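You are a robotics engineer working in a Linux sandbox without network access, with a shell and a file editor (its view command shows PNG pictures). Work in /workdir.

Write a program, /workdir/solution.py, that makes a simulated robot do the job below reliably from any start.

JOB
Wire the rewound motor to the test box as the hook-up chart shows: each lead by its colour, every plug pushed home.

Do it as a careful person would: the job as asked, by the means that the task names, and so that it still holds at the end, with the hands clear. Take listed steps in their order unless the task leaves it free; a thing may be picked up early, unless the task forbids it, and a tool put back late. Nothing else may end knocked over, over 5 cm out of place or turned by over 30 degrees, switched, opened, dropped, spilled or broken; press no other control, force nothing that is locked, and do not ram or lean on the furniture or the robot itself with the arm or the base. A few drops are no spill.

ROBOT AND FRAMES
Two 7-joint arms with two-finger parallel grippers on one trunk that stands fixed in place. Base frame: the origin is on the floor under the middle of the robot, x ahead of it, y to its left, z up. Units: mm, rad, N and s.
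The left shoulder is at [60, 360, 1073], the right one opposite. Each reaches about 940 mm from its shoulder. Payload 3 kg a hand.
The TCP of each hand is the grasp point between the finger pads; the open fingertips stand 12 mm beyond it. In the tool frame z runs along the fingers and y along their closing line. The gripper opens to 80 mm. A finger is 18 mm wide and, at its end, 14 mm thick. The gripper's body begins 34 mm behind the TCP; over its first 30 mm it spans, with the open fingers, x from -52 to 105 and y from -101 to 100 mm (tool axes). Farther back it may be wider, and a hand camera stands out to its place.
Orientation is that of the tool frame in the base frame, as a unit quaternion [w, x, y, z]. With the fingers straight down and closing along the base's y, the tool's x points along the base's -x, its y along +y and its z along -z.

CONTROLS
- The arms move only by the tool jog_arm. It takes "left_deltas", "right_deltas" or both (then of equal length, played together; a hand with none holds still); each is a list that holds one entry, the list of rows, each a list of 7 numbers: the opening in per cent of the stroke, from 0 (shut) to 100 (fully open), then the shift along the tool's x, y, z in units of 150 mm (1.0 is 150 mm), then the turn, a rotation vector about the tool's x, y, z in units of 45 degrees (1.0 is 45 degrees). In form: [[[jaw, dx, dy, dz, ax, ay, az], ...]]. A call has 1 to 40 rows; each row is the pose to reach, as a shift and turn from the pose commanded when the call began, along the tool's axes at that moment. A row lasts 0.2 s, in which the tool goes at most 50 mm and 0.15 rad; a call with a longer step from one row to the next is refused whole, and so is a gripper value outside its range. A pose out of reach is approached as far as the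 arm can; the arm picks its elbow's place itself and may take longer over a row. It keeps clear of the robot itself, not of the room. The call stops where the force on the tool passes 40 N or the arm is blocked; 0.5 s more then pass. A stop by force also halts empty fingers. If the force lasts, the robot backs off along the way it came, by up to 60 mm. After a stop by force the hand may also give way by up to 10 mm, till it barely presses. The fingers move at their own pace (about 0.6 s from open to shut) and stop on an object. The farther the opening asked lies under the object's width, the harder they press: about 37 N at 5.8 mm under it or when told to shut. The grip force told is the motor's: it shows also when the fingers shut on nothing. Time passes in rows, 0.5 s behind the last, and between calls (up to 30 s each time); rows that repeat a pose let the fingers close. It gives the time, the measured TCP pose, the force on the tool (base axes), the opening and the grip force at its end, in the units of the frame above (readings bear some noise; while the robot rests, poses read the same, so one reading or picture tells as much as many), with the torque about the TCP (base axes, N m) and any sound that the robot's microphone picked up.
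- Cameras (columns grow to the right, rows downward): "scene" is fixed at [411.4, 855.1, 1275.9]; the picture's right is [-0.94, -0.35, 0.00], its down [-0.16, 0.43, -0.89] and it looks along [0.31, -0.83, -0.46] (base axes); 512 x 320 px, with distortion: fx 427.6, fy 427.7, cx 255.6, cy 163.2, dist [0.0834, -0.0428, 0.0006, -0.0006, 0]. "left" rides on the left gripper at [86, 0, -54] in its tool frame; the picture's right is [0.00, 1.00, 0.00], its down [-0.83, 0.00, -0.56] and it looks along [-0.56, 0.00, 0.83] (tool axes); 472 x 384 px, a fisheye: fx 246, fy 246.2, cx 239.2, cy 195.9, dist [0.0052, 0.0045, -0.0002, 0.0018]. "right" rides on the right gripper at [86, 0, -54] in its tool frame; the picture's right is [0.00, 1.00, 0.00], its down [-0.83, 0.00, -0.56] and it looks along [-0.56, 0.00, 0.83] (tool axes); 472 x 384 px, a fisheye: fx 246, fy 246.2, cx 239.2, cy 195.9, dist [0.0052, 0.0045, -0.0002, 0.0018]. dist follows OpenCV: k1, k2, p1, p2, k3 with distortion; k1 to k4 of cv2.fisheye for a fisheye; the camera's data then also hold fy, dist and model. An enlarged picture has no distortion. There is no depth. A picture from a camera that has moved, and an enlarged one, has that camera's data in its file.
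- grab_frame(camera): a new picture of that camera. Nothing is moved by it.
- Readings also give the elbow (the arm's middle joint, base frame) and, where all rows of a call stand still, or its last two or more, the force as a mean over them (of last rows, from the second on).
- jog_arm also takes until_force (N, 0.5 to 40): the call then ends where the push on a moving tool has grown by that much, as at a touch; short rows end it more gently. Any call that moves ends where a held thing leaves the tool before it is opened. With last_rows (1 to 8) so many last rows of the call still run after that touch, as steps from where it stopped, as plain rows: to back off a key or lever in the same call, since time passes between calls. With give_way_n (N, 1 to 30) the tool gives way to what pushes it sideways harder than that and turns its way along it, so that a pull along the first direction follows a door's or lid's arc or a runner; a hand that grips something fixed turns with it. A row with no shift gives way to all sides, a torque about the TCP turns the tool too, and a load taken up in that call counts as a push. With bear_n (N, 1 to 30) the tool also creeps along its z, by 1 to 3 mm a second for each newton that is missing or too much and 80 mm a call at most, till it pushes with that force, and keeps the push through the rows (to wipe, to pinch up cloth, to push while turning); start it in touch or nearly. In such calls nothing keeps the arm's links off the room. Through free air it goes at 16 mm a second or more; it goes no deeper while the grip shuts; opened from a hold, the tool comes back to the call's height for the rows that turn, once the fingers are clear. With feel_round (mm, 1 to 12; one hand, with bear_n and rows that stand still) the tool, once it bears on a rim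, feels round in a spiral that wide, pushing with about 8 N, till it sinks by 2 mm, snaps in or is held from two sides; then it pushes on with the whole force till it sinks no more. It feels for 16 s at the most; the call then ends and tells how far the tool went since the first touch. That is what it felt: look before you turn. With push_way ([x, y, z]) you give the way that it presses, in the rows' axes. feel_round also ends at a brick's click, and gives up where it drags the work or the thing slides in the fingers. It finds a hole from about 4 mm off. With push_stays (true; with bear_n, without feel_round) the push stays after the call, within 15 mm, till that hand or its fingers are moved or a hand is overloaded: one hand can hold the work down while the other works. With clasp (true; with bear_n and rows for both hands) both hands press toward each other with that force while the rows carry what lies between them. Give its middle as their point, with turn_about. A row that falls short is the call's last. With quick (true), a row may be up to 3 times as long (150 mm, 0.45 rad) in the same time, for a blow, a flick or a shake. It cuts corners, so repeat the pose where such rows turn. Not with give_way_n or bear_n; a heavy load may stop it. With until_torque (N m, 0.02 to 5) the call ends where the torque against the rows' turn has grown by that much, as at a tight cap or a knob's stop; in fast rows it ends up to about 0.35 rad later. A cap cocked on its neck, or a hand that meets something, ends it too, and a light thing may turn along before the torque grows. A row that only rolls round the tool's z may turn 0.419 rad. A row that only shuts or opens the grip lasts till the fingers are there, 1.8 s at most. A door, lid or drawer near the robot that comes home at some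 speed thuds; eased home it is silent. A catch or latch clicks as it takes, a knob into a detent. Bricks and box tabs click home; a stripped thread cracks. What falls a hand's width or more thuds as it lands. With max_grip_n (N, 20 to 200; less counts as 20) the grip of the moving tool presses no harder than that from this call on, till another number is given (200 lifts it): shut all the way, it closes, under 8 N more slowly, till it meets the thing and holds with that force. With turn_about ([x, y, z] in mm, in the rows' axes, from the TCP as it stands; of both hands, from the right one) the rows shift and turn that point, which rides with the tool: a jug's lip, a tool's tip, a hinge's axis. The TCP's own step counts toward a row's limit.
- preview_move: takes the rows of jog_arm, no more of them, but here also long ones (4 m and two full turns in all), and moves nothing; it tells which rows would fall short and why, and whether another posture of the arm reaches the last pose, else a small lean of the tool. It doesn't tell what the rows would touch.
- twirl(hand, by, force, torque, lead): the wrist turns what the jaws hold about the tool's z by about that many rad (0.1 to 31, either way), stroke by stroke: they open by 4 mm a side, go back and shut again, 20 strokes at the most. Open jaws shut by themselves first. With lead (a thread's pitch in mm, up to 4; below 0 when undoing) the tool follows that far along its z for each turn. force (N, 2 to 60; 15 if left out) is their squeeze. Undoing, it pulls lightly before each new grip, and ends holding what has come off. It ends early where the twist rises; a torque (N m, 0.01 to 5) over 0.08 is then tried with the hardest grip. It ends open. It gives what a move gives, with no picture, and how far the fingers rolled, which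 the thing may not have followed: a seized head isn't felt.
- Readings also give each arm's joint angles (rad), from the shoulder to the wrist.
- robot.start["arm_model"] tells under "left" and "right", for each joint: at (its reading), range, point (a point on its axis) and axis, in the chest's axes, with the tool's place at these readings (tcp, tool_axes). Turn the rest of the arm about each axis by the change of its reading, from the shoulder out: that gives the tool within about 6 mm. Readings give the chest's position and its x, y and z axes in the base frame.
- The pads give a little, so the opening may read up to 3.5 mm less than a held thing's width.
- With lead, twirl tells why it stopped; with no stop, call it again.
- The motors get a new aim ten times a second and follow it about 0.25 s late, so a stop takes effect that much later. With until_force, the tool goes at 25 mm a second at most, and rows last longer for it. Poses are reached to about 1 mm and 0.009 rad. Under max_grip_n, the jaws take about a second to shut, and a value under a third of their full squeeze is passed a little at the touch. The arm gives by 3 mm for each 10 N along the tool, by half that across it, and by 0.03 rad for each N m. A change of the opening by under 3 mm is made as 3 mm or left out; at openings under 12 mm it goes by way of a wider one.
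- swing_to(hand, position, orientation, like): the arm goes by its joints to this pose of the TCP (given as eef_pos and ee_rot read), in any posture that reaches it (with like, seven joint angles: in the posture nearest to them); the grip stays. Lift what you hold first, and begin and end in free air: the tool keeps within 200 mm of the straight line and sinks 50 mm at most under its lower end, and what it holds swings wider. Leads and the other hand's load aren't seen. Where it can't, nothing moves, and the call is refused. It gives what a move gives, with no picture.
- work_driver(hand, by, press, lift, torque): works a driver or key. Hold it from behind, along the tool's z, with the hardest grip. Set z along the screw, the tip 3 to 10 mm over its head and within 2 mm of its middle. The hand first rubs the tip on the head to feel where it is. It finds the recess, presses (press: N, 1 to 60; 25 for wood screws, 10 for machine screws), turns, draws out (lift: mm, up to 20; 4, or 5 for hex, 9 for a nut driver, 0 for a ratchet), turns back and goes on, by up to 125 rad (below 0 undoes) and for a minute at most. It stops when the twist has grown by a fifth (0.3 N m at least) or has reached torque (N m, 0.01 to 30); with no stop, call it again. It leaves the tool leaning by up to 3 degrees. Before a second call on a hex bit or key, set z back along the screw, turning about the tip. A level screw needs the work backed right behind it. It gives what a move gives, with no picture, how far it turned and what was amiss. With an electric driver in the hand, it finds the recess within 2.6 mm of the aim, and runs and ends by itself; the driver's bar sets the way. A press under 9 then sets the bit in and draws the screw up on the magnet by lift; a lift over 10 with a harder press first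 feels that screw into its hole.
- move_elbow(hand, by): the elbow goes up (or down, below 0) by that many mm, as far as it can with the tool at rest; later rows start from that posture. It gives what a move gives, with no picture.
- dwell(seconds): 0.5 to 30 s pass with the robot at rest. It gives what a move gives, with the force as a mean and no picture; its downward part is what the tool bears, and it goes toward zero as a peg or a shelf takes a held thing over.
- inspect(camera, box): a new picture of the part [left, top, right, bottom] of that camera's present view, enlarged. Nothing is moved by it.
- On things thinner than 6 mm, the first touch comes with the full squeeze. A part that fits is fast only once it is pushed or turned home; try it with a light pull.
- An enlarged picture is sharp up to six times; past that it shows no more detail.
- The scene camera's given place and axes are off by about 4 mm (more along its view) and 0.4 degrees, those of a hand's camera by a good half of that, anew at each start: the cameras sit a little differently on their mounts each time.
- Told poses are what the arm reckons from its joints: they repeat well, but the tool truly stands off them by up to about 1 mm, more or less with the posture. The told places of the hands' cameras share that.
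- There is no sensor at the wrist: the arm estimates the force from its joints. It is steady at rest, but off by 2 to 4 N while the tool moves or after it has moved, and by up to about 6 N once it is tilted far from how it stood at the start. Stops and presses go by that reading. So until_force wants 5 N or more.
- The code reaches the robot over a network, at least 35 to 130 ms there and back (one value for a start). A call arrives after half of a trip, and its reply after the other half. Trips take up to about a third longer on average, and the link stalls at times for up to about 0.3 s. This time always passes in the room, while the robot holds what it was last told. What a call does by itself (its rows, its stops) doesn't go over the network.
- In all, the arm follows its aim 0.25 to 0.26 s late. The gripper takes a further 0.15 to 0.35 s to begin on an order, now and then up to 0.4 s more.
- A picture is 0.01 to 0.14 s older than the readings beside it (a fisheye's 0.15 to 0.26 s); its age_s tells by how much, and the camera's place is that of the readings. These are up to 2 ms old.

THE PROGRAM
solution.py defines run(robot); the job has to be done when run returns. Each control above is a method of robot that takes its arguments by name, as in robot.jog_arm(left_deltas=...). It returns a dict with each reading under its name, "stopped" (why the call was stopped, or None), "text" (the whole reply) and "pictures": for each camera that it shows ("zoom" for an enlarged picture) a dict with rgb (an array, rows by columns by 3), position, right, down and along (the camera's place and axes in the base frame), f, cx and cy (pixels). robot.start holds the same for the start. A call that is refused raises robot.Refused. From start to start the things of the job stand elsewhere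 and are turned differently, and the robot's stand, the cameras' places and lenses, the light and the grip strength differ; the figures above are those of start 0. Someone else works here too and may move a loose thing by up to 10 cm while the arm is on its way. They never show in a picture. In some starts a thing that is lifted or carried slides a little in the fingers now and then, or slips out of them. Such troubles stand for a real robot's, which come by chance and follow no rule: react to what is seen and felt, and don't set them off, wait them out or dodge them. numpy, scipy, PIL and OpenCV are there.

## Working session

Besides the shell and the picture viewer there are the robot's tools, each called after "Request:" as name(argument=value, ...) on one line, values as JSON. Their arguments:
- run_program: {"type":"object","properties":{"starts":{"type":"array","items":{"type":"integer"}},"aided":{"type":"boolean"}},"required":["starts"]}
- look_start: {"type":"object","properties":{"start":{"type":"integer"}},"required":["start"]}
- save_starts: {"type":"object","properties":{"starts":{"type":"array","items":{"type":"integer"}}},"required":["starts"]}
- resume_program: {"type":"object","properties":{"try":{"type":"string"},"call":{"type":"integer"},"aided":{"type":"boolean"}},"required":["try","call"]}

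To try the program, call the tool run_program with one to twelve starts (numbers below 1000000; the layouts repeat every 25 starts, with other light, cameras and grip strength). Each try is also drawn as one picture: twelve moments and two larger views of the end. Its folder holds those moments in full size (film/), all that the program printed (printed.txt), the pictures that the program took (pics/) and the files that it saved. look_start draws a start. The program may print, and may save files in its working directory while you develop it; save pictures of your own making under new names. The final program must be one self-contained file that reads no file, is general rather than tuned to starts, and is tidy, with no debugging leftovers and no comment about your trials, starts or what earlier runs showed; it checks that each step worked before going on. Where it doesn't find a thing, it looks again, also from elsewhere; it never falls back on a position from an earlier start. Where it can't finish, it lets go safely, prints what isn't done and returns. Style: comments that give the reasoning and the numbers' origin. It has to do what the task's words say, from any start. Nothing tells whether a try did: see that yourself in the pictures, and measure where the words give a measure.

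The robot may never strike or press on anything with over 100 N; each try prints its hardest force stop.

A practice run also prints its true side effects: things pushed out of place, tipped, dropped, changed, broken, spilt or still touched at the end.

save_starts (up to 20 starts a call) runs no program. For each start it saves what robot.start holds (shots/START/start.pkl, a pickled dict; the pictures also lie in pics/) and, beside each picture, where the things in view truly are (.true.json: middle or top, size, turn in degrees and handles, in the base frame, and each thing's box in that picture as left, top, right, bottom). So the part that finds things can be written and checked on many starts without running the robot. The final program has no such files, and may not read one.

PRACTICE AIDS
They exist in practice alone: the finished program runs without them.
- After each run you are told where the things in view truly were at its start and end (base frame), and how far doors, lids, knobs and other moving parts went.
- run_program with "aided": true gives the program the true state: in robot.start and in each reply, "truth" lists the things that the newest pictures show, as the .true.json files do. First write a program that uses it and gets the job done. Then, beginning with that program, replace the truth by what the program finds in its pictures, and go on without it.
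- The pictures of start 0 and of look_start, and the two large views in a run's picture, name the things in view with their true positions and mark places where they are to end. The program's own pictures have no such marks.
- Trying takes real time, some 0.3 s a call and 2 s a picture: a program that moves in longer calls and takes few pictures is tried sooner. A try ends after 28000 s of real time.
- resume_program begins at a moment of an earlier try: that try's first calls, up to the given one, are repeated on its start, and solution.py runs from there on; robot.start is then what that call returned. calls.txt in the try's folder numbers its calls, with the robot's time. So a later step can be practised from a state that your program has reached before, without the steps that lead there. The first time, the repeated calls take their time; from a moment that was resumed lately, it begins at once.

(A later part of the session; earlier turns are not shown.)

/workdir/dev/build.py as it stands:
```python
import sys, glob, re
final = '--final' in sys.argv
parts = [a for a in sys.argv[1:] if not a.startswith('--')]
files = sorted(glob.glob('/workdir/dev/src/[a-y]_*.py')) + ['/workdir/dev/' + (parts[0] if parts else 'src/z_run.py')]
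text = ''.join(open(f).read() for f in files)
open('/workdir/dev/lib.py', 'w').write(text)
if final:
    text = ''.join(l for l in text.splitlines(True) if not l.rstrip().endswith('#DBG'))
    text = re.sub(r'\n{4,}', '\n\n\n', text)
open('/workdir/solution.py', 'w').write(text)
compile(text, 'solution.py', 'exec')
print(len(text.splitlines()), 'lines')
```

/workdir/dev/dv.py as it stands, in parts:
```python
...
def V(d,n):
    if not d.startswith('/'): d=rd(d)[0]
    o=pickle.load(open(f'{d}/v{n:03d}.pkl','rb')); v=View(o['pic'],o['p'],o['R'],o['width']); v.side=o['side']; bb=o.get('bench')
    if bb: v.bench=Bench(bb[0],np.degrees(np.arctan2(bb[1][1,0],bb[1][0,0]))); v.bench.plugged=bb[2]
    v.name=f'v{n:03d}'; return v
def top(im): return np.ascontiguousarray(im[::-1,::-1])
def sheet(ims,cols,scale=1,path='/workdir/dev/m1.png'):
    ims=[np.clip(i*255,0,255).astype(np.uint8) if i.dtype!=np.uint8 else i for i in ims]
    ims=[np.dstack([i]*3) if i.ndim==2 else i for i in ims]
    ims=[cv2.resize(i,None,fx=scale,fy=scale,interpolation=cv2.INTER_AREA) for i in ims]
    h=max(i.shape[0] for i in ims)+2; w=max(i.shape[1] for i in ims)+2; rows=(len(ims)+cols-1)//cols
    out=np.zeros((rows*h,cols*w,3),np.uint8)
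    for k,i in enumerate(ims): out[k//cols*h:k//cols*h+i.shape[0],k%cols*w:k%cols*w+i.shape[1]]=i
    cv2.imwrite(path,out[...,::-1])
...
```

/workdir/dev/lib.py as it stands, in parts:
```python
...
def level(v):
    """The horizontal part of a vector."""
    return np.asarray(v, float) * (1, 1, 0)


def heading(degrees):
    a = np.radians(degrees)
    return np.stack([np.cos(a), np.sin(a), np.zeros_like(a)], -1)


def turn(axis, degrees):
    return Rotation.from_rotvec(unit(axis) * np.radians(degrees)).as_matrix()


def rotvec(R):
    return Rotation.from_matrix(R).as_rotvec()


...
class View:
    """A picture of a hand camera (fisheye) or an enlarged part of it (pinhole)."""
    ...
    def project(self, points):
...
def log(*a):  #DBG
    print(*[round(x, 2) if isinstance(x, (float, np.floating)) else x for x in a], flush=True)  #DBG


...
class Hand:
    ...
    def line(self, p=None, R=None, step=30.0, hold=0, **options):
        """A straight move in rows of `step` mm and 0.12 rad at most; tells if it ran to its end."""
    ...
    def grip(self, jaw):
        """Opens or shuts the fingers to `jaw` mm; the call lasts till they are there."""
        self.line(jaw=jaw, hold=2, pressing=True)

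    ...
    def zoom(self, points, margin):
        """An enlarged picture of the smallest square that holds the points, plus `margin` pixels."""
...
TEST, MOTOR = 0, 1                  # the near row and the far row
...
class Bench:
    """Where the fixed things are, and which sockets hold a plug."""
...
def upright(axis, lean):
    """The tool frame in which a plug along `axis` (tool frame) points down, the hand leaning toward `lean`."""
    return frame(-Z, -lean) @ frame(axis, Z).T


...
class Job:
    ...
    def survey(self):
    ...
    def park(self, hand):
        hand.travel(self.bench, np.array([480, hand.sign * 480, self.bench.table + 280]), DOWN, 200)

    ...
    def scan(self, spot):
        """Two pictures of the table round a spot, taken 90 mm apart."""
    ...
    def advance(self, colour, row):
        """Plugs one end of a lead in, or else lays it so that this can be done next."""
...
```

```bash
cd /workdir; cat > dev/lg.sh <<'EOF'
#!/bin/bash
# condensed log: lg.sh run_dir_prefix [from] [to]
f=$(ls -d /workdir/runs/$1*/ | head -1)printed.txt
awk '/^   picture/{n=$2; next} {print "[" n "] " $0}' $f | grep -v -E "^\[[0-9]*\] (   prior|   open|survey|grid|touch|   held|   close)" | sed -E 's/stopped in row ([0-9]+) \([a-z ]*\): the force on the tool changed.*got/row \1 touch/; s/\(the readings.*one//; s/ +/ /g; s/ dip -?0 / /g' | grep -v "row [0-9]* touch" | cut -c1-${W:-170} | sed -n "${2:-1},${3:-400}p"
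EOF
chmod +x dev/lg.sh; dev/lg.sh 017_start0 1 95
```

```text
[6] ===== yellow 1
[8] search yellow [675.86 225.11 725.8 ] [<yellow [654.3 228.7 725.8] yaw -98 s 0.94>, <yellow [697.6 222.9 725.8] yaw -97 s 0.90>, <yellow [718.2 340.2 725.8] yaw 81 s 0
[8] pick left <yellow [654.3 228.7 725.8] yaw -98 s 0.94> <grip 44 skew 0 open 26>
[10] gripped 10.9 z 1.44
[10] rest [702.18 144.24 725.8 ]
[14] hole [ 1.68 3.05 -1.26] 0.46 tilt [-0. -0.01 -1. ]
[14] poke 0 0 [ 0.81 -0.01 -5.63] [ 1. -0.2 6.3]
[14] pushed 0 [ 0.24 -0.57 -15.96] [-3.5 0. 5.3] ['heard: snap']
[14] ===== yellow 0
[16] search yellow [702.18 144.24 725.8 ] [<yellow [737.6 129.4 725.8] yaw 138 s 0.85>, <yellow [784. 93. 725.8] yaw -35 s 0.63>, <yellow [848.2 41.4 725.8] yaw -36 s 0.5
[16] pick left <yellow [737.6 129.4 725.8] yaw 138 s 0.85> <grip -90 skew 0 open 26>
[18] gripped 11.2 z 0.1
[22] hole [2.4 3.12 1.97] 0.42 tilt [-0.01 -0. -1. ]
[22] poke 0 0 [ 2.53 -0.47 4.32] [-1.9 4.3 25.9]
[22] poke 1 0 [ 1.26 0.39 -2.53] [ 0.7 3.4 12.2]
[22] poke -1 0 [ 0.56 0.41 -3.63] [2.3 3.6 9.5]
[22] pushed 0 [ -1.07 0.43 -21.97] [2.5 1.6 1.6] ['heard: snap']
[22] ===== black 1
[24] search black [ 684.73 -318.56 725.8 ] [<black [ 663. -316.7 725.8] yaw 87 s 0.83>, <black [ 707.8 -318.5 725.8] yaw 84 s 0.72>]
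[24] pick right <black [ 663. -316.7 725.8] yaw 87 s 0.83> <grip 44 skew 0 open 26>
[26] gripped 11.3 z 0.14
[26] rest [ 683.37 -244.52 725.8 ]
[30] hole [-0.31 -0.5 -0.04] 0.43 tilt [-0. 0. -1.]
[30] poke 0 0 [ 1.26 0.86 -4.68] [3.5 0.8 2.8]
[30] pushed 0 [ 1.48 1.02 -12.35] [-0.5 1.8 2.2] []
[30] pushed 2 [ 3.01 1.05 -16.63] [-0.7 0.6 2.8] ['heard: snap']
[30] ===== black 0
[32] search black [ 683.37 -244.52 725.8 ] [<black [ 720. -253.8 725.8] yaw -130 s 0.75>]
[32] pick right <black [ 720. -253.8 725.8] yaw -130 s 0.75> <grip -90 skew 0 open 26>
[32] TROUBLE no posture reaches the place
[32] ===== black 0
[34] search black [ 719.99 -253.79 725.8 ] [<black [ 719.7 -254.2 725.8] yaw -130 s 0.83>, <black [ 484.8 -382.9 725.8] yaw -94 s 0.57>]
[34] pick right <black [ 719.7 -254.2 725.8] yaw -130 s 0.83> <grip -90 skew 0 open 26>
[34] TROUBLE no posture reaches the place
[34] ===== black 0
[36] search black [ 719.74 -254.24 725.8 ] [<black [ 720. -254.2 725.8] yaw -130 s 0.83>, <black [ 484.4 -383.5 725.8] yaw -94 s 0.57>]
[36] pick right <black [ 720. -254.2 725.8] yaw -130 s 0.83> <grip -90 skew 0 open 26>
[36] TROUBLE no posture reaches the place
[36] ===== black 0
[38] search black [ 720. -254.17 725.8 ] [<black [ 720. -254. 725.8] yaw -130 s 0.83>, <black [ 484.3 -383.4 725.8] yaw -94 s 0.57>]
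[38] pick right <black [ 720. -254. 725.8] yaw -130 s 0.83> <grip -90 skew 0 open 26>
[38] TROUBLE no posture reaches the place
[38] ===== black 0
[40] search black [ 720.04 -254.04 725.8 ] [<black [ 720. -254.2 725.8] yaw -130 s 0.83>, <black [ 484.3 -383. 725.8] yaw -94 s 0.57>]
[40] pick right <black [ 720. -254.2 725.8] yaw -130 s 0.83> <grip -90 skew 0 open 26>
[40] TROUBLE no posture reaches the place
[40] ===== red 1
[42] search red [582.31 150.46 725.8 ] [<red [560.5 158. 725.8] yaw -108 s 0.97>, <red [603.3 146. 725.8] yaw -113 s 0.96>]
[42] pick left <red [560.5 158. 725.8] yaw -108 s 0.97> <grip 44 skew 0 open 26>
[44] gripped 10.8 z -0.56
[44] rest [683.27 218.34 725.8 ]
[48] hole [ 1.52 3.11 -1.47] 0.48 tilt [-0. -0. -1.]
[48] poke 0 0 [ 0.4 -0.34 -4.77] [ 3.1 -1.1 6.4]
[48] pushed 0 [ 0.95 -0.67 -15.8 ] [ 1.5 -2.6 2.5] ['heard: snap']
[48] ===== red 0
[50] search red [683.27 218.34 725.8 ] [<red [736.4 131.3 725.8] yaw 137 s 0.91>]
[50] pick left <red [736.4 131.3 725.8] yaw 137 s 0.91> <grip -90 skew 0 open 26>
[52] gripped 11.1 z 0.0
[56] hole [2.36 3.62 2.21] 0.53 tilt [-0. -0.01 -1. ]
[56] poke 0 0 [ 0.49 0.15 -3.15] [ 1.9 4.1 12.3]
[56] stopped left [639.2 50.4 773.6] stopped in row 37 (left hand): the force on the tool passed its limit at 44 N [-1.8 1.2 6.4]
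[56] pushed 0 [ -0.23 0.11 -22.8 ] [-1.8 1.2 6.4] ['heard: snap']
[56] ===== white 1
[58] search white [ 786.92 -264.56 725.8 ] [<white [ 765.9 -258.4 725.8] yaw 72 s 0.94>, <white [ 807.8 -271.9 725.8] yaw 71 s 0.91>]
[58] pick right <white [ 765.9 -258.4 725.8] yaw 72 s 0.94> <grip 44 skew 0 open 26>
[60] gripped 10.9 z 0.54
[60] rest [ 683.56 -324.52 725.8 ]
[64] hole [ 0.94 0.35 -0.25] 0.48 tilt [ 0. -0. -1.]
[64] poke 0 0 [ 1.05 0.55 -4.56] [ 6.2 -0.7 2.4]
[64] pushed 0 [ 0.91 1.1 -6.44] [1.1 0.6 0.7] []
[64] pushed 2 [ -0.59 0.23 -14.57] [ 1.1 0.3 -0.8] []
[64] pushed 4 [ -1.87 -0.01 -15.18] [ 2.2 1.2 -1.8] []
[64] ===== white 0
[66] search white [ 683.56 -324.52 725.8 ] [<white [ 827.3 -230.5 725.8] yaw -10 s 0.91>]
[66] TROUBLE no hand can take a white plug as it lies
[66] ===== white 0
[68] search white [ 827.34 -230.47 725.8 ] [<white [ 826.9 -232.3 725.8] yaw -9 s 0.93>]
[68] TROUBLE no hand can take a white plug as it lies
[68] ===== white 0
[70] search white [ 826.91 -232.27 725.8 ] [<white [ 827. -232.1 725.8] yaw -9 s 0.93>]
[70] TROUBLE no hand can take a white plug as it lies
[70] ===== white 0
[72] search white [ 826.95 -232.13 725.8 ] [<white [ 826.8 -232.4 725.8] yaw -10 s 0.92>]
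[72] TROUBLE no hand can take a white plug as it lies
[72] ===== white 0
[74] search white [ 826.76 -232.38 725.8 ] [<white [ 827.1 -232.3 725.8] yaw -9 s 0.93>]
[74] TROUBLE no hand can take a white plug as it lies
[74] ===== green 1
[76] search green [814.93 172.07 725.8 ] [<green [793.1 167.5 725.8] yaw -80 s 0.93>, <green [836.3 175.1 725.8] yaw -78 s 0.92>, <green [933.1 177.4 775. ] yaw 81 s 0.74
[76] pick left <green [793.1 167.5 725.8] yaw -80 s 0.93> <grip 44 skew 0 open 26>
[78] gripped 10.9 z -0.36
[78] rest [683.17 258.34 725.8 ]
[82] hole [-0.22 4.51 -1.04] 0.74 tilt [-0. -0.01 -1. ]
[82] poke 0 0 [ 0.88 -0.12 -0.73] [ 0.3 2.2 14. ]
[82] poke 1 0 [ 1.97 -0.34 -0.74] [-1.2 0.9 13.2]
```

```bash
cd /workdir; dev/lg.sh 017_start1 1 150
```

```text
[6] ===== yellow 1
[8] search yellow [732.8 74.09 724.7 ] [<yellow [711.6 78.8 724.7] yaw -103 s 0.88>, <yellow [753.9 69.2 724.7] yaw -103 s 0.82>, <yellow [784.2 184.7 724.7] yaw 77 s 0.5
[8] move to <yellow [723.1 137.7 724.7] yaw 90 s 1.00>
[8] pick left <yellow [711.6 78.8 724.7] yaw -103 s 0.88> <grip -115 skew 0 open 26>
[10] gripped 10.8 z 0.07
[10] ===== yellow 1
[12] search yellow [723.09 137.75 724.7 ] [<yellow [720.9 137.5 724.7] yaw 88 s 0.85>, <yellow [773. 86.3 724.7] yaw 25 s 0.77>, <yellow [702.6 9.4 724.7] yaw -113 s 0.62
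[12] pick right <yellow [720.9 137.5 724.7] yaw 88 s 0.85> <grip 44 skew 0 open 26>
[14] gripped 11.2 z 0.04
[14] rest [749.84 44.96 724.7 ]
[18] hole [-1.25 0.54 2.48] 0.41 tilt [ 0. -0.01 -1. ]
[18] poke 0 0 [ 1.49 0.37 -4.81] [1.6 3.4 5.7]
[18] pushed 0 [ 2.07 1.37 -16.35] [1.7 4.9 3. ] ['heard: snap']
[18] ===== yellow 0
[20] search yellow [749.84 44.96 724.7 ] [<yellow [779.6 45.4 736. ] yaw 105 s 0.85>, <yellow [849.9 -59.5 761.3] yaw 151 s 0.56>]
[20] move to <yellow [731.1 39.1 724.7] yaw 110 s 1.00>
[20] pick left <yellow [779.6 45.4 736. ] yaw 105 s 0.85> <grip -135 skew 0 open 26>
[22] gripped 11.2 z -0.64
[22] ===== yellow 0
[24] search yellow [731.12 39.06 724.7 ] [<yellow [724.4 40.1 734.3] yaw 118 dip 2 s 0.81>, <yellow [ 918.5 -124.2 724.7] yaw 97 s 0.56>]
[24] pick left <yellow [724.4 40.1 734.3] yaw 118 dip 2 s 0.81> <grip -90 skew 0 open 26>
[26] gripped 10.8 z 0.06
[30] hole [5.15 0.67 3.38] 0.52 tilt [-0. -0.01 -1. ]
[30] poke 0 0 [ 0.87 -0.88 0.24] [-6.9 5.5 16.4]
[30] poke 1 0 [ 2.12 -0.84 0.35] [-7. 5.6 16.2]
[30] poke -1 0 [ 0.02 -1.04 0.55] [-6.3 6.2 16.8]
[30] poke 2 0 [ 2.72 -0.61 0.56] [-6.9 3.8 16. ]
[30] poke -2 0 [-0.88 -1.23 0.66] [-6.8 3.3 15.1]
[30] poke 0.5 1 [ 1.23 -1.78 0.36] [-6.1 3.9 14.5]
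[30] poke -0.5 -1 [0.53 0.22 0.36] [-6.1 5.7 15.1]
[30] poke 0.5 -1 [1.52 0.39 0.56] [-5.9 4.7 14.5]
[30] poke -0.5 1 [ 0.02 -1.74 0.55] [-5.9 6. 15.6]
[30] poke 3 0 [ 4.12 -0.84 0.55] [-6.8 4.1 14.9]
[30] poke -3 0 [-2.33 -0.94 0.44] [-6.1 5.6 14.7]
[30] TROUBLE the pin did not find the hole
[30] ===== yellow 0
[30] stopped left [675. 84.6 984. ] stopped (left hand): the held thing left the tool; the commanded pose is now the measured one [-0.6 1. -0.2]
[30] TROUBLE the left arm was stopped on its way
[30] ===== yellow 0
[32] search yellow [724.39 40.1 734.27] [<yellow [847.1 48.3 724.7] yaw -60 s 0.70>]
[32] TROUBLE no hand can take a yellow plug as it lies
[32] ===== black 1
[34] search black [ 756.89 -365.82 724.7 ] [<black [ 734.5 -365. 724.7] yaw 85 s 0.85>, <black [ 778.9 -368.6 724.7] yaw 83 s 0.77>]
[34] pick right <black [ 734.5 -365. 724.7] yaw 85 s 0.85> <grip 44 skew 0 open 26>
[36] gripped 10.8 z 0.14
[36] rest [ 749.88 -349.7 724.7 ]
[40] hole [-0.17 1.01 1.93] 0.62 tilt [-0. 0. -1.]
[40] poke 0 0 [ 0.34 -0.07 -4.67] [1.6 2.8 7.5]
[40] pushed 0 [ 0.71 0.45 -15.97] [-1.5 3.7 4.5] ['heard: snap']
[40] ===== black 0
[42] search black [ 749.88 -349.7 724.7 ] []
[44] search black [ 753.09 -412.25 718.7 ] []
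[46] search black [ 723.09 -152.25 718.7 ] [<black [ 793. -308.6 734.7] yaw 162 dip -39 s 0.67>]
[48] search black [ 873.09 -122.25 718.7 ] []
[50] search black [ 753.09 -672.25 718.7 ] []
[52] search black [753.09 107.75 718.7 ] []
[54] search black [753.09 367.75 718.7 ] []
[54] TROUBLE no loose black plug is in sight
[54] ===== black 0
[56] search black [ 749.88 -349.7 724.7 ] []
[58] search black [ 753.09 -412.25 718.7 ] []
[60] search black [ 723.09 -152.25 718.7 ] [<black [ 792.5 -308.2 735.2] yaw 161 dip -39 s 0.67>]
[62] search black [ 873.09 -122.25 718.7 ] []
[64] search black [ 753.09 -672.25 718.7 ] []
[66] search black [753.09 107.75 718.7 ] []
[68] search black [753.09 367.75 718.7 ] []
[68] TROUBLE no loose black plug is in sight
[68] ===== black 0
[70] search black [ 749.88 -349.7 724.7 ] []
[72] search black [ 753.09 -412.25 718.7 ] []
[74] search black [ 723.09 -152.25 718.7 ] [<black [ 794. -309.6 732.2] yaw 158 dip -41 s 0.67>]
[76] search black [ 873.09 -122.25 718.7 ] []
[78] search black [ 753.09 -672.25 718.7 ] []
[80] search black [753.09 107.75 718.7 ] []
[82] search black [753.09 367.75 718.7 ] []
[82] TROUBLE no loose black plug is in sight
[82] ===== black 0
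[84] search black [ 749.88 -349.7 724.7 ] []
[86] search black [ 753.09 -412.25 718.7 ] []
[88] search black [ 723.09 -152.25 718.7 ] [<black [ 792.9 -309.5 733. ] yaw -59 dip 57 s 0.55>]
[90] search black [ 873.09 -122.25 718.7 ] []
[92] search black [ 753.09 -672.25 718.7 ] [<black [ 862.8 -890. 803.5] yaw -35 dip 1 s 0.56>]
[94] search black [753.09 107.75 718.7 ] []
[96] search black [753.09 367.75 718.7 ] []
[96] TROUBLE no loose black plug is in sight
[96] ===== black 0
[98] search black [ 749.88 -349.7 724.7 ] []
[100] search black [ 753.09 -412.25 718.7 ] []
[102] search black [ 723.09 -152.25 718.7 ] [<black [ 795.2 -309.1 731.5] yaw 168 dip -35 s 0.63>]
[104] search black [ 873.09 -122.25 718.7 ] []
[106] search black [ 753.09 -672.25 718.7 ] []
[108] search black [753.09 107.75 718.7 ] []
[110] search black [753.09 367.75 718.7 ] []
[110] TROUBLE no loose black plug is in sight
[110] ===== red 1
[112] search red [628.77 45.2 724.7 ] [<red [607.8 36.3 724.7] yaw -68 s 0.97>, <red [648. 53.4 724.7] yaw -67 s 0.95>]
[112] pick left <red [607.8 36.3 724.7] yaw -68 s 0.97> <grip 44 skew 0 open 26>
[114] gripped 10.8 z 0.44
[114] rest [731.2 119.06 724.7 ]
[118] hole [ 3.5 3.52 -0.99] 0.62 tilt [ 0. 0. -1.]
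[118] poke 0 0 [ 0.1 -0.05 -5.25] [0.4 0.8 6. ]
[118] pushed 0 [ 1.02 -0.59 -16.09] [-2.1 -0.4 2. ] ['heard: snap']
[118] ===== red 0
[120] search red [731.2 119.06 724.7 ] [<red [740.6 37.1 724.7] yaw 146 s 0.91>]
[120] pick left <red [740.6 37.1 724.7] yaw 146 s 0.91> <grip -90 skew 0 open 26>
[122] gripped 11.2 z -0.2
[126] hole [5.42 0.46 2.77] 0.39 tilt [-0. -0. -1.]
[126] poke 0 0 [ 0.13 -0.18 -5.57] [-1.3 0.8 3.6]
[126] pushed 0 [ 1.74 -0.03 -17.66] [-3.3 4.1 5.4] ['heard: snap']
[126] ===== white 1
[128] search white [ 845.66 -416.51 724.7 ] [<white [ 823.1 -409.3 724.7] yaw 72 s 0.94>, <white [ 865.4 -423.4 724.7] yaw 72 s 0.93>, <white [1044.1 -186.4 724.7] yaw -9
[128] pick right <white [ 823.1 -409.3 724.7] yaw 72 s 0.94> <grip 44 skew 0 open 26>
[130] gripped 10.8 z 0.04
[130] rest [ 731.08 -423.8 724.7 ]
[134] hole [-2.63 -0.47 3.28] 0.55 tilt [ 0. -0. -1.]
[134] poke 0 0 [ 0.13 1.71 -6.21] [2.8 4.6 3. ]
[134] pushed 0 [ -1.9 1.81 -26.25] [-1.4 3.1 26.7] []
[134] stopped right [ 799.9 -214.2 775. ] stopped in row 12 (right hand): the force on the tool passed its limit at 41 N [0.2 0. 5.2]
[134] pushed 2 [ -1.99 -0.11 -26.27] [0.2 0. 5.2] []
[134] stopped right [ 799.4 -215.1 775.4] stopped in row 24 (right hand): the force on the tool passed its limit at 56 N [1. 0.3 5. ]
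[134] pushed 4 [ 0.67 -1.16 -25.47] [1. 0.3 5. ] []
[134] ===== white 0
[136] search white [ 731.08 -423.8 724.7 ] [<white [ 858.6 -226.4 745.2] yaw 125 dip 25 s 0.66>, <white [ 886.5 -396.6 724.7] yaw -48 s 0.58>]
[138] search white [ 753.09 -412.25 718.7 ] [<white [ 865.5 -225.8 739.9] yaw 93 dip 41 s 0.74>, <white [ 856.5 -233.6 751.6] yaw 176 dip -24 s 0.70>, <white [ 882.5 -393
[138] TROUBLE no hand can take a white plug as it lies
[138] ===== white 0
[140] search white [ 865.51 -225.79 739.93] [<white [ 870.6 -234.6 740.5] yaw 138 s 0.69>, <white [ 879.6 -392.4 724.7] yaw -44 s 0.57>]
[140] TROUBLE no hand can take a white plug as it lies
[140] ===== white 0
[142] search white [ 870.65 -234.63 740.46] [<white [ 864.8 -234.1 745.8] yaw 138 s 0.68>, <white [ 879.1 -392.2 724.7] yaw -44 s 0.58>]
[144] search white [ 873.09 -122.25 718.7 ] [<white [ 870.6 -237. 738.3] yaw 132 s 0.68>, <white [ 879.2 -392. 724.7] yaw -43 s 0.58>, <white [ 887.8 -403. 724.7] yaw -49
[146] search white [ 723.09 -152.25 718.7 ] [<white [1042.7 -192.3 724.7] yaw -95 s 0.73>, <white [ 857.2 -230.8 753.6] yaw 134 s 0.73>, <white [ 992.5 -181.5 763.5] yaw 
[146] TROUBLE no hand can take a white plug as it lies
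[146] ===== white 0
[148] search white [1042.68 -192.33 724.7 ] [<white [ 858.8 -225.7 740.2] yaw 128 s 0.90>, <white [1041.6 -190.9 724.7] yaw -87 s 0.58>]
[148] TROUBLE no hand can take a white plug as it lies
[148] ===== white 0
[150] search white [ 858.84 -225.68 740.23] [<white [ 868.9 -235. 742.9] yaw 138 s 0.67>, <white [ 878.8 -391.8 724.7] yaw -43 s 0.57>]
[152] search white [ 873.09 -122.25 718.7 ] [<white [ 859.5 -231.9 748.9] yaw 133 dip -1 s 0.65>, <white [ 882.6 -395.6 726.5] yaw -43 dip 19 s 0.63>]
[154] search white [ 723.09 -152.25 718.7 ] [<white [1044. -191.8 724.7] yaw -96 s 0.76>, <white [ 861.7 -231.9 749. ] yaw 134 s 0.74>, <white [ 879.5 -392.7 724.7] yaw -
[154] TROUBLE no hand can take a white plug as it lies
[154] ===== green 1
[156] search green [831.24 91.39 724.7 ] [<green [810.4 98.4 724.7] yaw -109 s 0.87>, <green [865. 80.5 724.7] yaw -99 s 0.82>]
[156] pick left <green [810.4 98.4 724.7] yaw -109 s 0.87> <grip 44 skew 15 open 31>
[158] gripped 11.2 z 0.04
[158] rest [731.24 159.06 724.7 ]
[162] hole [ 2.9 3.64 -1.04] 0.73 tilt [ 0. 0.01 -1. ]
[162] poke 0 0 [-0.76 -0.29 -0.28] [-3.2 3.5 10.6]
[162] poke 1 0 [ 0.67 -0.27 -6. ] [3.2 0. 2.9]
[162] pushed 0 [ 1.24 -0.53 -12.04] [0.2 1.5 2. ] []
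```

```bash
cd /workdir/dev; python -c "
from dv import *
vs=[V('017_start0',n) for n in (15,31,65,127)]+[V('017_start1',n) for n in (19,45,135,191)]
sheet([top(v.rgb)[0:400] for v in vs],4,0.85)
"
```

```text
(no output)
```

View /workdir/dev/m1.png

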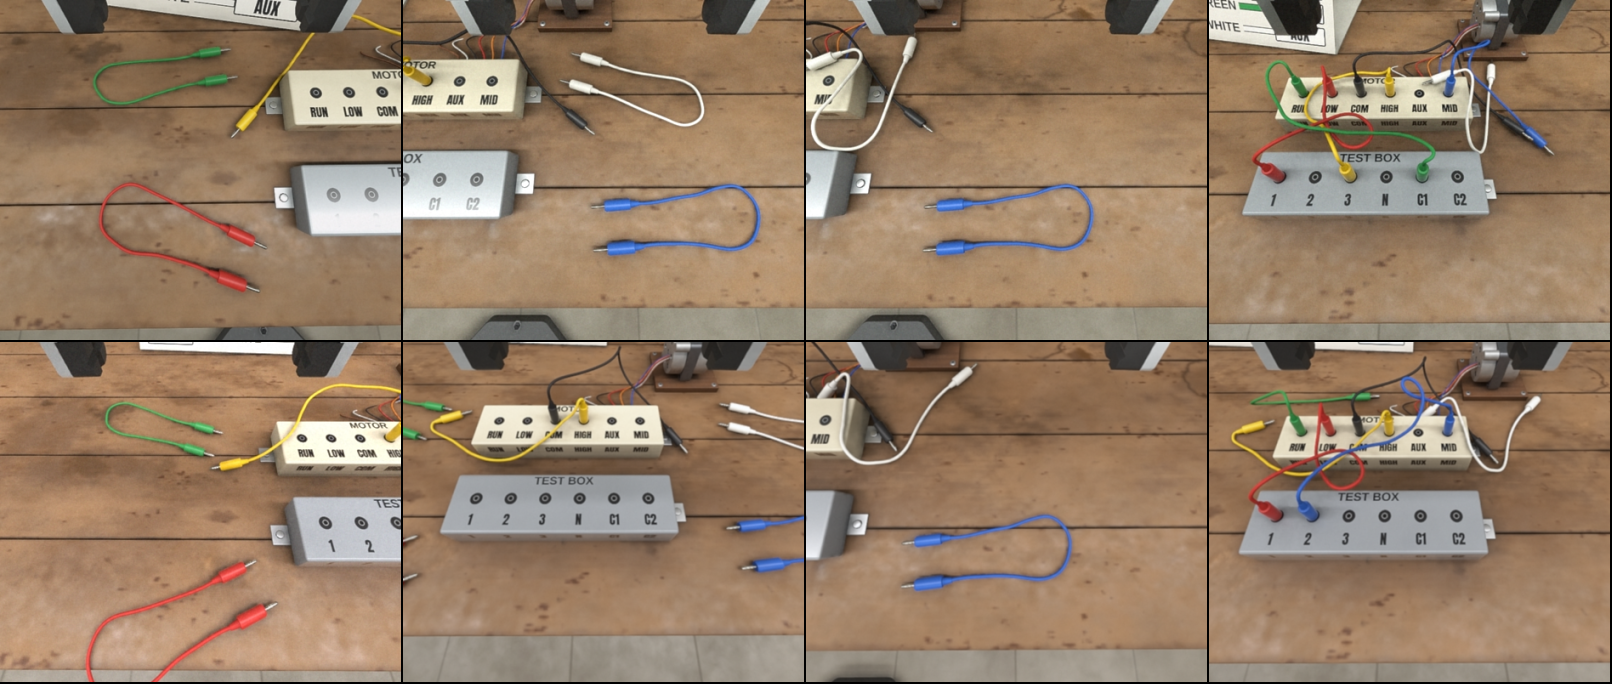

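```bash
cd /workdir; for r in 017_start0 017_start1; do awk '/^   picture/{n=$2; next} {print "[" n "] " $0}' runs/$r/printed.txt | grep -E "^\[(18|19|22|52|53|56|60|61|64|26|27|30|130|131|134|79|82)\]    (prior|held)" | sed -E 's/ +/ /g' ; echo; done; dev/lg.sh 017_start0 96 112; cd dev;  python -c "
from dv import *
vs=[V('017_start0',n) for n in (22,20,21,64,62,63)]+[V('017_start1',n) for n in (30,28,29,134,132,133)]
sheet([v.rgb for v in vs],6,0.56)
"
```

```text
[18] prior [-37.59 0. 7.6 ] [-1. -0. 0.]
[19] held [-1.57 0.22 0.62 0.27 0.11 0. ] fit 5.94 base 2.26 tip [-36.02 -0.28 6.81]
[22] held [-3.4 -0.18 1.1 0.36 -0.26 -0.01] fit 5.94 base 2.3 tip [-32.61 0.09 5.5 ]
[26] prior [20.44 -0. 36.06] [0.69 0. 0.72]
[27] held [ 0.89 -2.22 1.43 -0.03 -0.31 -0. ] fit 7.79 base 2.05 tip [22.08 -2.41 35.71]
[30] held [-0.15 -0.06 0.92 0.02 0.17 0. ] fit 8.82 base 2.88 tip [22.64 -2.34 34.96]
[52] prior [-37.42 0. 7.48] [-1. -0. -0.]
[53] held [-1.09 0.2 -0.67 -0.41 0.01 0.01] fit 6.09 base 2.12 tip [-36.33 -0.22 8.41]
[56] held [-1.82 0.17 0.82 0.17 -0.38 -0. ] fit 5.56 base 2.22 tip [-34.52 -0.14 7.47]
[60] prior [19.91 -0. 35.97] [0.7 0. 0.72]
[61] held [ 0.16 -2.17 3.07 0.14 0.01 0. ] fit 6.83 base 1.99 tip [22.29 -2.15 33.88]
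[64] held [ 0.47 -0.16 -1.52 -0.03 -0.1 -0. ] fit 5.49 base 2.52 tip [21.52 -2.4 35.28]
[79] held [ 0.98 -0.37 -1.21 0.72 -0.86 -0. ] fit 8.24 base 2.49 tip [21.06 -0.91 37.01]
[82] held [-0.23 0.53 0.1 -0.01 -0.33 -0. ] fit 6.98 base 2.59 tip [20.96 -0.58 36.78]

[18] held [ 0.99 0.11 -0.72 -0.01 -0.54 0. ] fit 9.17 base 2.81 tip [25.64 -0.69 33.7 ]
[22] prior [-24.78 -0. -21.18] [-0.71 -0. -0.7 ]
[26] prior [-37.63 -0. 3.07] [-1. 0. 0.]
[27] held [ 1.31 -1.82 -6.6 0.58 1.21 -0. ] fit 5.18 base 2.33 tip [-38.92 0.97 9.33]
[30] held [ 2.08 0.4 -1.18 -0.01 -0.57 -0. ] fit 4.65 base 2.37 tip [-41.01 0.93 10.49]
[130] prior [20.17 -0. 35.8 ] [ 0.69 -0. 0.72]
[131] held [ 1.85 -0.54 5.64 -0.12 0.38 0. ] fit 5.53 base 2.1 tip [25.47 -0.28 33.28]
[134] held [ 1.09 0.77 2.26 -0.02 -0.01 0. ] fit 7.23 base 2.67 tip [27.84 0.52 32.51]

[82] poke -1 0 [ 0.08 -0.52 -0.83] [ 0.7 2. 12.7]
[82] poke 2 0 [ 2.62 -0.2 -1.08] [ 0.7 1.9 12.7]
[82] poke -2 0 [-2.08 0.29 -1.28] [ 0.1 2.1 12.8]
[82] poke 0.5 1 [ 0.3 -1.19 -1.38] [-0.5 2.5 12.3]
[82] poke -0.5 -1 [ 0.02 0.99 -1.38] [-1.3 1.9 12.9]
[82] poke 0.5 -1 [ 1.12 0.9 -1.18] [-0.5 1. 12. ]
[82] poke -0.5 1 [-0.48 -1.1 -1.38] [-1.3 1.8 12.7]
[82] poke 3 0 [ 3.22 -1.11 -1.48] [-0.8 1.3 12. ]
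[82] poke -3 0 [-3. 1.01 -1.38] [-1.4 1.6 13.5]
[82] TROUBLE the pin did not find the hole
[82] ===== green 1
[84] search green [683.17 258.34 725.8 ] [<green [704.1 280.7 725.8] yaw 176 s 0.93>, <green [781.8 241.8 725.8] yaw -73 s 0.90>]
[84] pick left <green [781.8 241.8 725.8] yaw -73 s 0.90> <grip 44 skew 0 open 26>
[86] gripped 11.3 z -0.56
[86] rest [647.63 241.76 725.8 ]
[90] hole [ 0.66 3.78 -1.07] 0.68 tilt [-0. -0.01 -1. ]
[90] poke 0 0 [ 0.97 -1.11 -5.11] [2.6 0.6 6.2]
```

View /workdir/dev/m1.png

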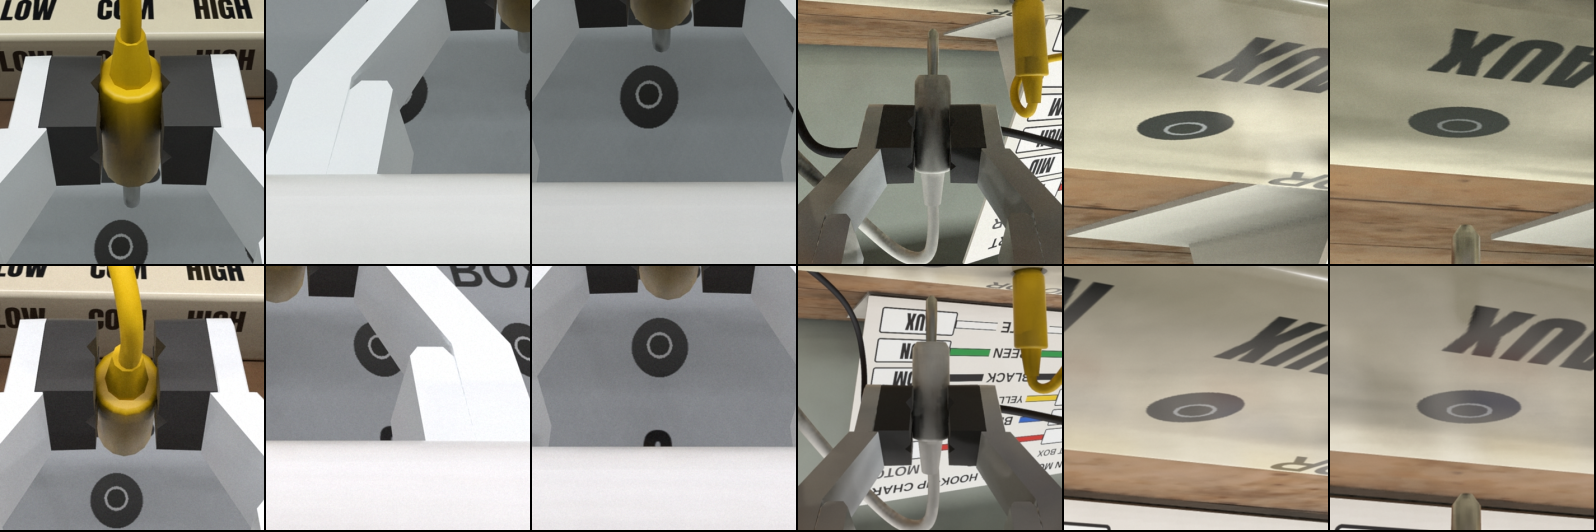

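```bash
cd /workdir/dev; cat > spy.py <<'EOF'


def spy(robot, point, half=70, name=''):
    s = View(robot.start['pictures']['scene'], np.zeros(3), np.eye(3), 0) if not hasattr(spy, 's') else spy.s
    spy.s = s
    u = np.clip(s.project(point), half, np.array([512, 320]) - half)
    pic = robot.inspect(camera='scene', box=[int(v) for v in (*(u - half), *(u + half))])['pictures']['zoom']
    spy.n = getattr(spy, 'n', 0) + 1
    log('spy', spy.n, name)
    cv2.imwrite(f'spy{spy.n:02d}.png', pic['rgb'][..., ::-1])
EOF
cat spy.py > e5.py; cat >> e5.py <<'EOF'


def run(robot):
    job = Job(robot)
    job.survey()
    b = job.bench
    c = np.array([720, 150, 850.])
    g0, t0, p0 = job.glide, job.left.travel, job.push_home
    def glide(hand, *a):
        if hand is job.left: spy(robot, c, 110, 'before glide')
        g0(hand, *a)
    def push(hand, tip, row, hole, lean):
        if hand is job.left: spy(robot, c, 110, 'before push')
        else: hand.zoom([hole - 5 * Z, hole + 60 * Z], 10)
        r = p0(hand, tip, row, hole, lean)
        if hand is job.left: spy(robot, c, 110, 'after push')
        else: hand.zoom([hole - 5 * Z, hole + 60 * Z], 10)
    job.glide, job.push_home = glide, push
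    job.advance('white', MOTOR)
    job.advance('red', MOTOR)
    job.park(job.left)
    spy(robot, c, 110, 'end')
    job.advance('green', MOTOR)
    job.park(job.left)
    spy(robot, c, 110, 'end')
    job.scan(b.origin + (100, -200, -40))
EOF
python build.py e5.py
```

```text
1080 lines
```

Request:
run_program(starts=[0])

```text
start 0: the program crashed; ended at 113 s after 81 calls; force stops 0; side effects: test red lead a is still touched; picture: runs/018_start0/film.png
truly, at the start (base frame, mm): red test lead middle [614.0, 246.0, 722.0]; red plug middle [560.0, 155.0, 726.0], turned -13.0 degrees; red plug middle [602.0, 141.0, 726.0], turned 148.0 degrees; blue test lead middle [604.0, -404.0, 723.0]; blue plug middle [575.0, -303.0, 726.0], turned 173.0 degrees; blue plug middle [619.0, -300.0, 726.0], turned 116.0 degrees; yellow test lead middle [691.0, 324.0, 722.0]; yellow plug middle [655.0, 225.0, 726.0], turned -5.0 degrees; yellow plug middle [698.0, 219.0, 726.0], turned 164.0 degrees; black test lead middle [679.0, -416.0, 723.0]; black plug middle [665.0, -311.0, 726.0], turned 165.0 degrees; black plug middle [709.0, -315.0, 726.0], turned 5.0 degrees; green test lead middle [799.0, 270.0, 722.0]; green plug middle [795.0, 165.0, 726.0], turned 15.0 degrees; green plug middle [838.0, 172.0, 726.0], turned -176.0 degrees; white test lead middle [757.0, -358.0, 723.0]
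truly, at the end (base frame, mm): red test lead middle [635.0, 221.0, 848.0]; red plug middle [580.0, 164.0, 921.0], turned -153.0 degrees; red plug middle [616.0, 133.0, 730.0], turned -19.0 degrees; blue test lead middle [604.0, -404.0, 723.0]; blue plug middle [575.0, -303.0, 726.0], turned 173.0 degrees; blue plug middle [619.0, -300.0, 726.0], turned 116.0 degrees; yellow test lead middle [691.0, 324.0, 722.0]; yellow plug middle [655.0, 225.0, 726.0], turned -5.0 degrees; yellow plug middle [698.0, 219.0, 726.0], turned 164.0 degrees; black test lead middle [679.0, -416.0, 723.0]; black plug middle [665.0, -311.0, 726.0], turned 165.0 degrees; black plug middle [709.0, -315.0, 726.0], turned 5.0 degrees; green test lead middle [799.0, 270.0, 722.0]; green plug middle [795.0, 165.0, 726.0], turned 15.0 degrees; green plug middle [838.0, 172.0, 726.0], turned -176.0 degrees; white test lead middle [804.0, -200.0, 788.0]
orce on the tool changed by as much as was asked; the commanded pose now lies on the row's line, as far along as the tool got [3.4 1.6 0.5]
   pushed 0 [ 1.28 -0.03 -7.3 ] [3.4 1.6 0.5] []
   pushed 2 [-0.73 -0.44 -7.44] [ 1.8  0.2 11. ] []
   pushed 4 [-0.84 -0.42 -7.44] [ 5.6  0.6 10.8] []
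   open [-0.83 -0.44 -7.44] [ 2.1  0.6 -0.9]
   picture 16 right t 83.9
   picture 17 left t 98.6
   picture 18 left t 100.0
search red [582.21 150.23 725.8 ] [<red [560.6 158.3 725.8] yaw -108 dip -0 s 0.96>, <red [602.1 144.6 725.8] yaw -107 dip -0 s 0.95>]
   pick left <red [560.6 158.3 725.8] yaw -108 dip -0 s 0.96> <grip 44 skew 0 open 26>
   picture 19 left t 104.1
   close <red [562.1 157.8 725.8] yaw -108 dip -0 s 0.99>
   picture 20 left t 105.3
   close <red [560.6 157.3 725.8] yaw -109 dip -0 s 0.99>
   gripped 10.8 z 0.14
   prior [20.48 -0.   35.79] [ 0.7  -0.    0.72]
   rest [601.13 166.01 725.8 ]
Traceback (most recent call last):
  File "solution.py", line 302, in swing
    self.read(self.robot.swing_to(hand=self.side, position=p.tolist(), orientation=[w, x, y, z], like=q.tolist()))
              ~~~~~~~~~~~~~~~~~~~^^^^^^^^^^^^^^^^^^^^^^^^^^^^^^^^^^^^^^^^^^^^^^^^^^^^^^^^^^^^^^^^^^^^^^^^^^^^^^^^
Refused: it found no way there; nothing moved

During handling of the above exception, another exception occurred:

Traceback (most recent call last):
  File "solution.py", line 1074, in run
    job.advance('red', MOTOR)
    ~~~~~~~~~~~^^^^^^^^^^^^^^
  File "solution.py", line 1035, in advance
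    return self.plug_in(hand, plug, grip, row, leans[hand])
           ~~~~~~~~~~~~^^^^^^^^^^^^^^^^^^^^^^^^^^^^^^^^^^^^
  File "solution.py", line 1006, in plug_in
    hand.travel(bench, spot + 220 * Z - R @ tip, R, 150)
    ~~~~~~~~~~~^^^^^^^^^^^^^^^^^^^^^^^^^^^^^^^^^^^^^^^^^
  File "solution.py", line 352, in travel
    self.swing(end, R, q1)
    ~~~~~~~~~~^^^^^^^^^^^^
  File "solution.py", line 304, in swing
    raise Trouble(f"the {self.side} arm cannot swing there: {refusal}")
<run_path>.Trouble: the left arm cannot swing there: it found no way there; nothing moved
```

```bash
cd /workdir; awk '/^   picture/{n=$2; next} {print "[" n "] " $0}' runs/018_start0/printed.txt | sed -n 13,32p | cut -c1-200| sed -E 's/ +/ /g'; tail -8 runs/018_start0/calls.txt; cd dev;  python -c "
from dv import *
vs=[V('018_start0',n) for n in (11,14,15,16)]
sheet([v.rgb[::-1,::-1] for v in vs],4,0.8)
"
```

```text
[8] search white [ 787.14 -264.37 725.8 ] [<white [ 766.6 -258.7 725.8] yaw 72 dip -0 s 0.96>, <white [ 808.6 -272.4 725.8] yaw 71 dip -0 s 0.94>]
[8] pick right <white [ 766.6 -258.7 725.8] yaw 72 dip -0 s 0.96> <grip 44 skew 0 open 26>
[9] close <white [ 766.2 -253.7 725.8] yaw 73 dip -0 s 0.99>
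[10] close <white [ 766.4 -253.9 725.8] yaw 72 dip -0 s 0.99>
[10] gripped 10.9 z 0.24
[10] prior [20.67 -0. 36.46] [0.69 0. 0.72]
[10] rest [ 780.13 -337.23 725.8 ]
[11] held [-0.03 -2.05 1.99 -0.07 0.21 0. ] fit 6.55 base 1.96 tip [22.07 -1.91 35.08]
[14] held [ 0.2 -0.55 -0.1 -0.03 -0.02 -0. ] fit 5.48 base 2.38 tip [22.13 -2.47 35.3 ]
[14] hole [ 1.6 0.58 -0.47] 0.65 tilt [ 0. -0. -1.]
[14] poke 0 0 [ 0.79 0.59 -4.86] [ 2.5 -1.2 3.6]
[15] stopped right [ 758.4 -110.7 791.9] stopped in row 23 (right hand): the force on the tool changed by as much as was asked; the commanded pose now lies on the row's line, as far along as the t
[15] pushed 0 [ 1.28 -0.03 -7.3 ] [3.4 1.6 0.5] []
[15] pushed 2 [-0.73 -0.44 -7.44] [ 1.8 0.2 11. ] []
[15] pushed 4 [-0.84 -0.42 -7.44] [ 5.6 0.6 10.8] []
[15] open [-0.83 -0.44 -7.44] [ 2.1 0.6 -0.9]
[18] search red [582.21 150.23 725.8 ] [<red [560.6 158.3 725.8] yaw -108 dip -0 s 0.96>, <red [602.1 144.6 725.8] yaw -107 dip -0 s 0.95>]
[18] pick left <red [560.6 158.3 725.8] yaw -108 dip -0 s 0.96> <grip 44 skew 0 open 26>
[19] close <red [562.1 157.8 725.8] yaw -108 dip -0 s 0.99>
[20] close <red [560.6 157.3 725.8] yaw -109 dip -0 s 0.99>
73 104.1 s inspect
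74 105.3 s jog_arm
75 105.4 s inspect
76 106.4 s jog_arm
77 107.7 s jog_arm
78 109.3 s jog_arm
79 110.9 s jog_arm
80 112.5 s swing_to
```

View /workdir/dev/m1.png

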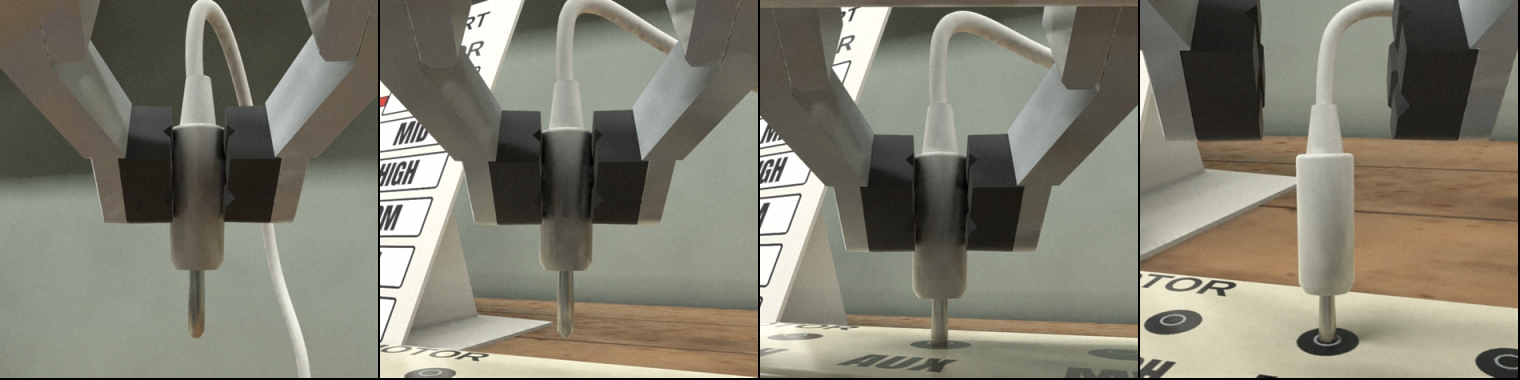

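```bash
cd /workdir; sed -n 46,64p runs/018_start0/calls.txt | tr '\n' ';'; cd dev; cat > e3.py <<'EOF'


def run(robot):
    job = Job(robot)
    b = job.bench = job.left.bench = job.right.bench = Bench(np.array([644.82,-53.32,759.8]), 0.0)
    hand = job.right; hand.jaw = 0
    tip = np.array([22.13,-2.47,35.3]); lean = heading(199.)
    hole = hand.p + hand.R @ tip - np.array([0.79,0.59,-4.86])
    def show(s):
        log(s, hand.p + hand.R @ tip - hole, 'F', hand.force, 'give', hand.p - hand.aim, 'snap' in hand.text, np.degrees(rotvec(hand.R @ hand.aim_R.T)), hand.width)
    show('start')
    stem = hand.p + hand.R @ (tip * (1, 0, 1))
    hand.grip(18)
    R = upright(turn(Y, 32) @ Z, lean)
    hand.line(stem + 39 * Z + 4 * lean, R, hold=1)
    hand.grip(0)
    tip = (stem - hand.p) @ hand.R + tip * Y
    show('regrasp')
    base = hand.force
    hand.line(hand.aim - 8 * Z + 1.5 * lean, pressing=True, hold=2); show('8')
    for k in range(8):
        f = hand.force - base
        hand.line(hand.aim + 0.2 * level(f) - np.clip((34 - f[2]) * 0.3, 0, 2.5) * Z, pressing=True, hold=1)
        show(k)
    hand.zoom([hole - 5 * Z, hole + 60 * Z], 10)
    a = hand.aim
    for d in (lean, -lean, np.cross(Z, lean), -np.cross(Z, lean)):
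        for m in (1.5, 3, 4.5):
            if 'snap' in hand.text: return
            hand.line(a + m * d, pressing=True, hold=1); show((d.round(1).tolist(), m))
    print(hand.text)
EOF
python build.py e3.py
```

```text
46 62.9 s inspect;47 64.0 s jog_arm;48 64.1 s inspect;49 64.3 s inspect;50 67.3 s jog_arm;51 67.3 s inspect;52 69.1 s jog_arm;53 70.5 s jog_arm;54 72.1 s jog_arm;55 77.3 s jog_arm;56 80.0 s jog_arm;57 81.2 s jog_arm;58 83.0 s jog_arm;59 83.9 s jog_arm;60 84.0 s inspect;61 85.2 s jog_arm;62 87.7 s swing_to;63 90.3 s swing_to;64 93.1 s swing_to;1075 lines
```

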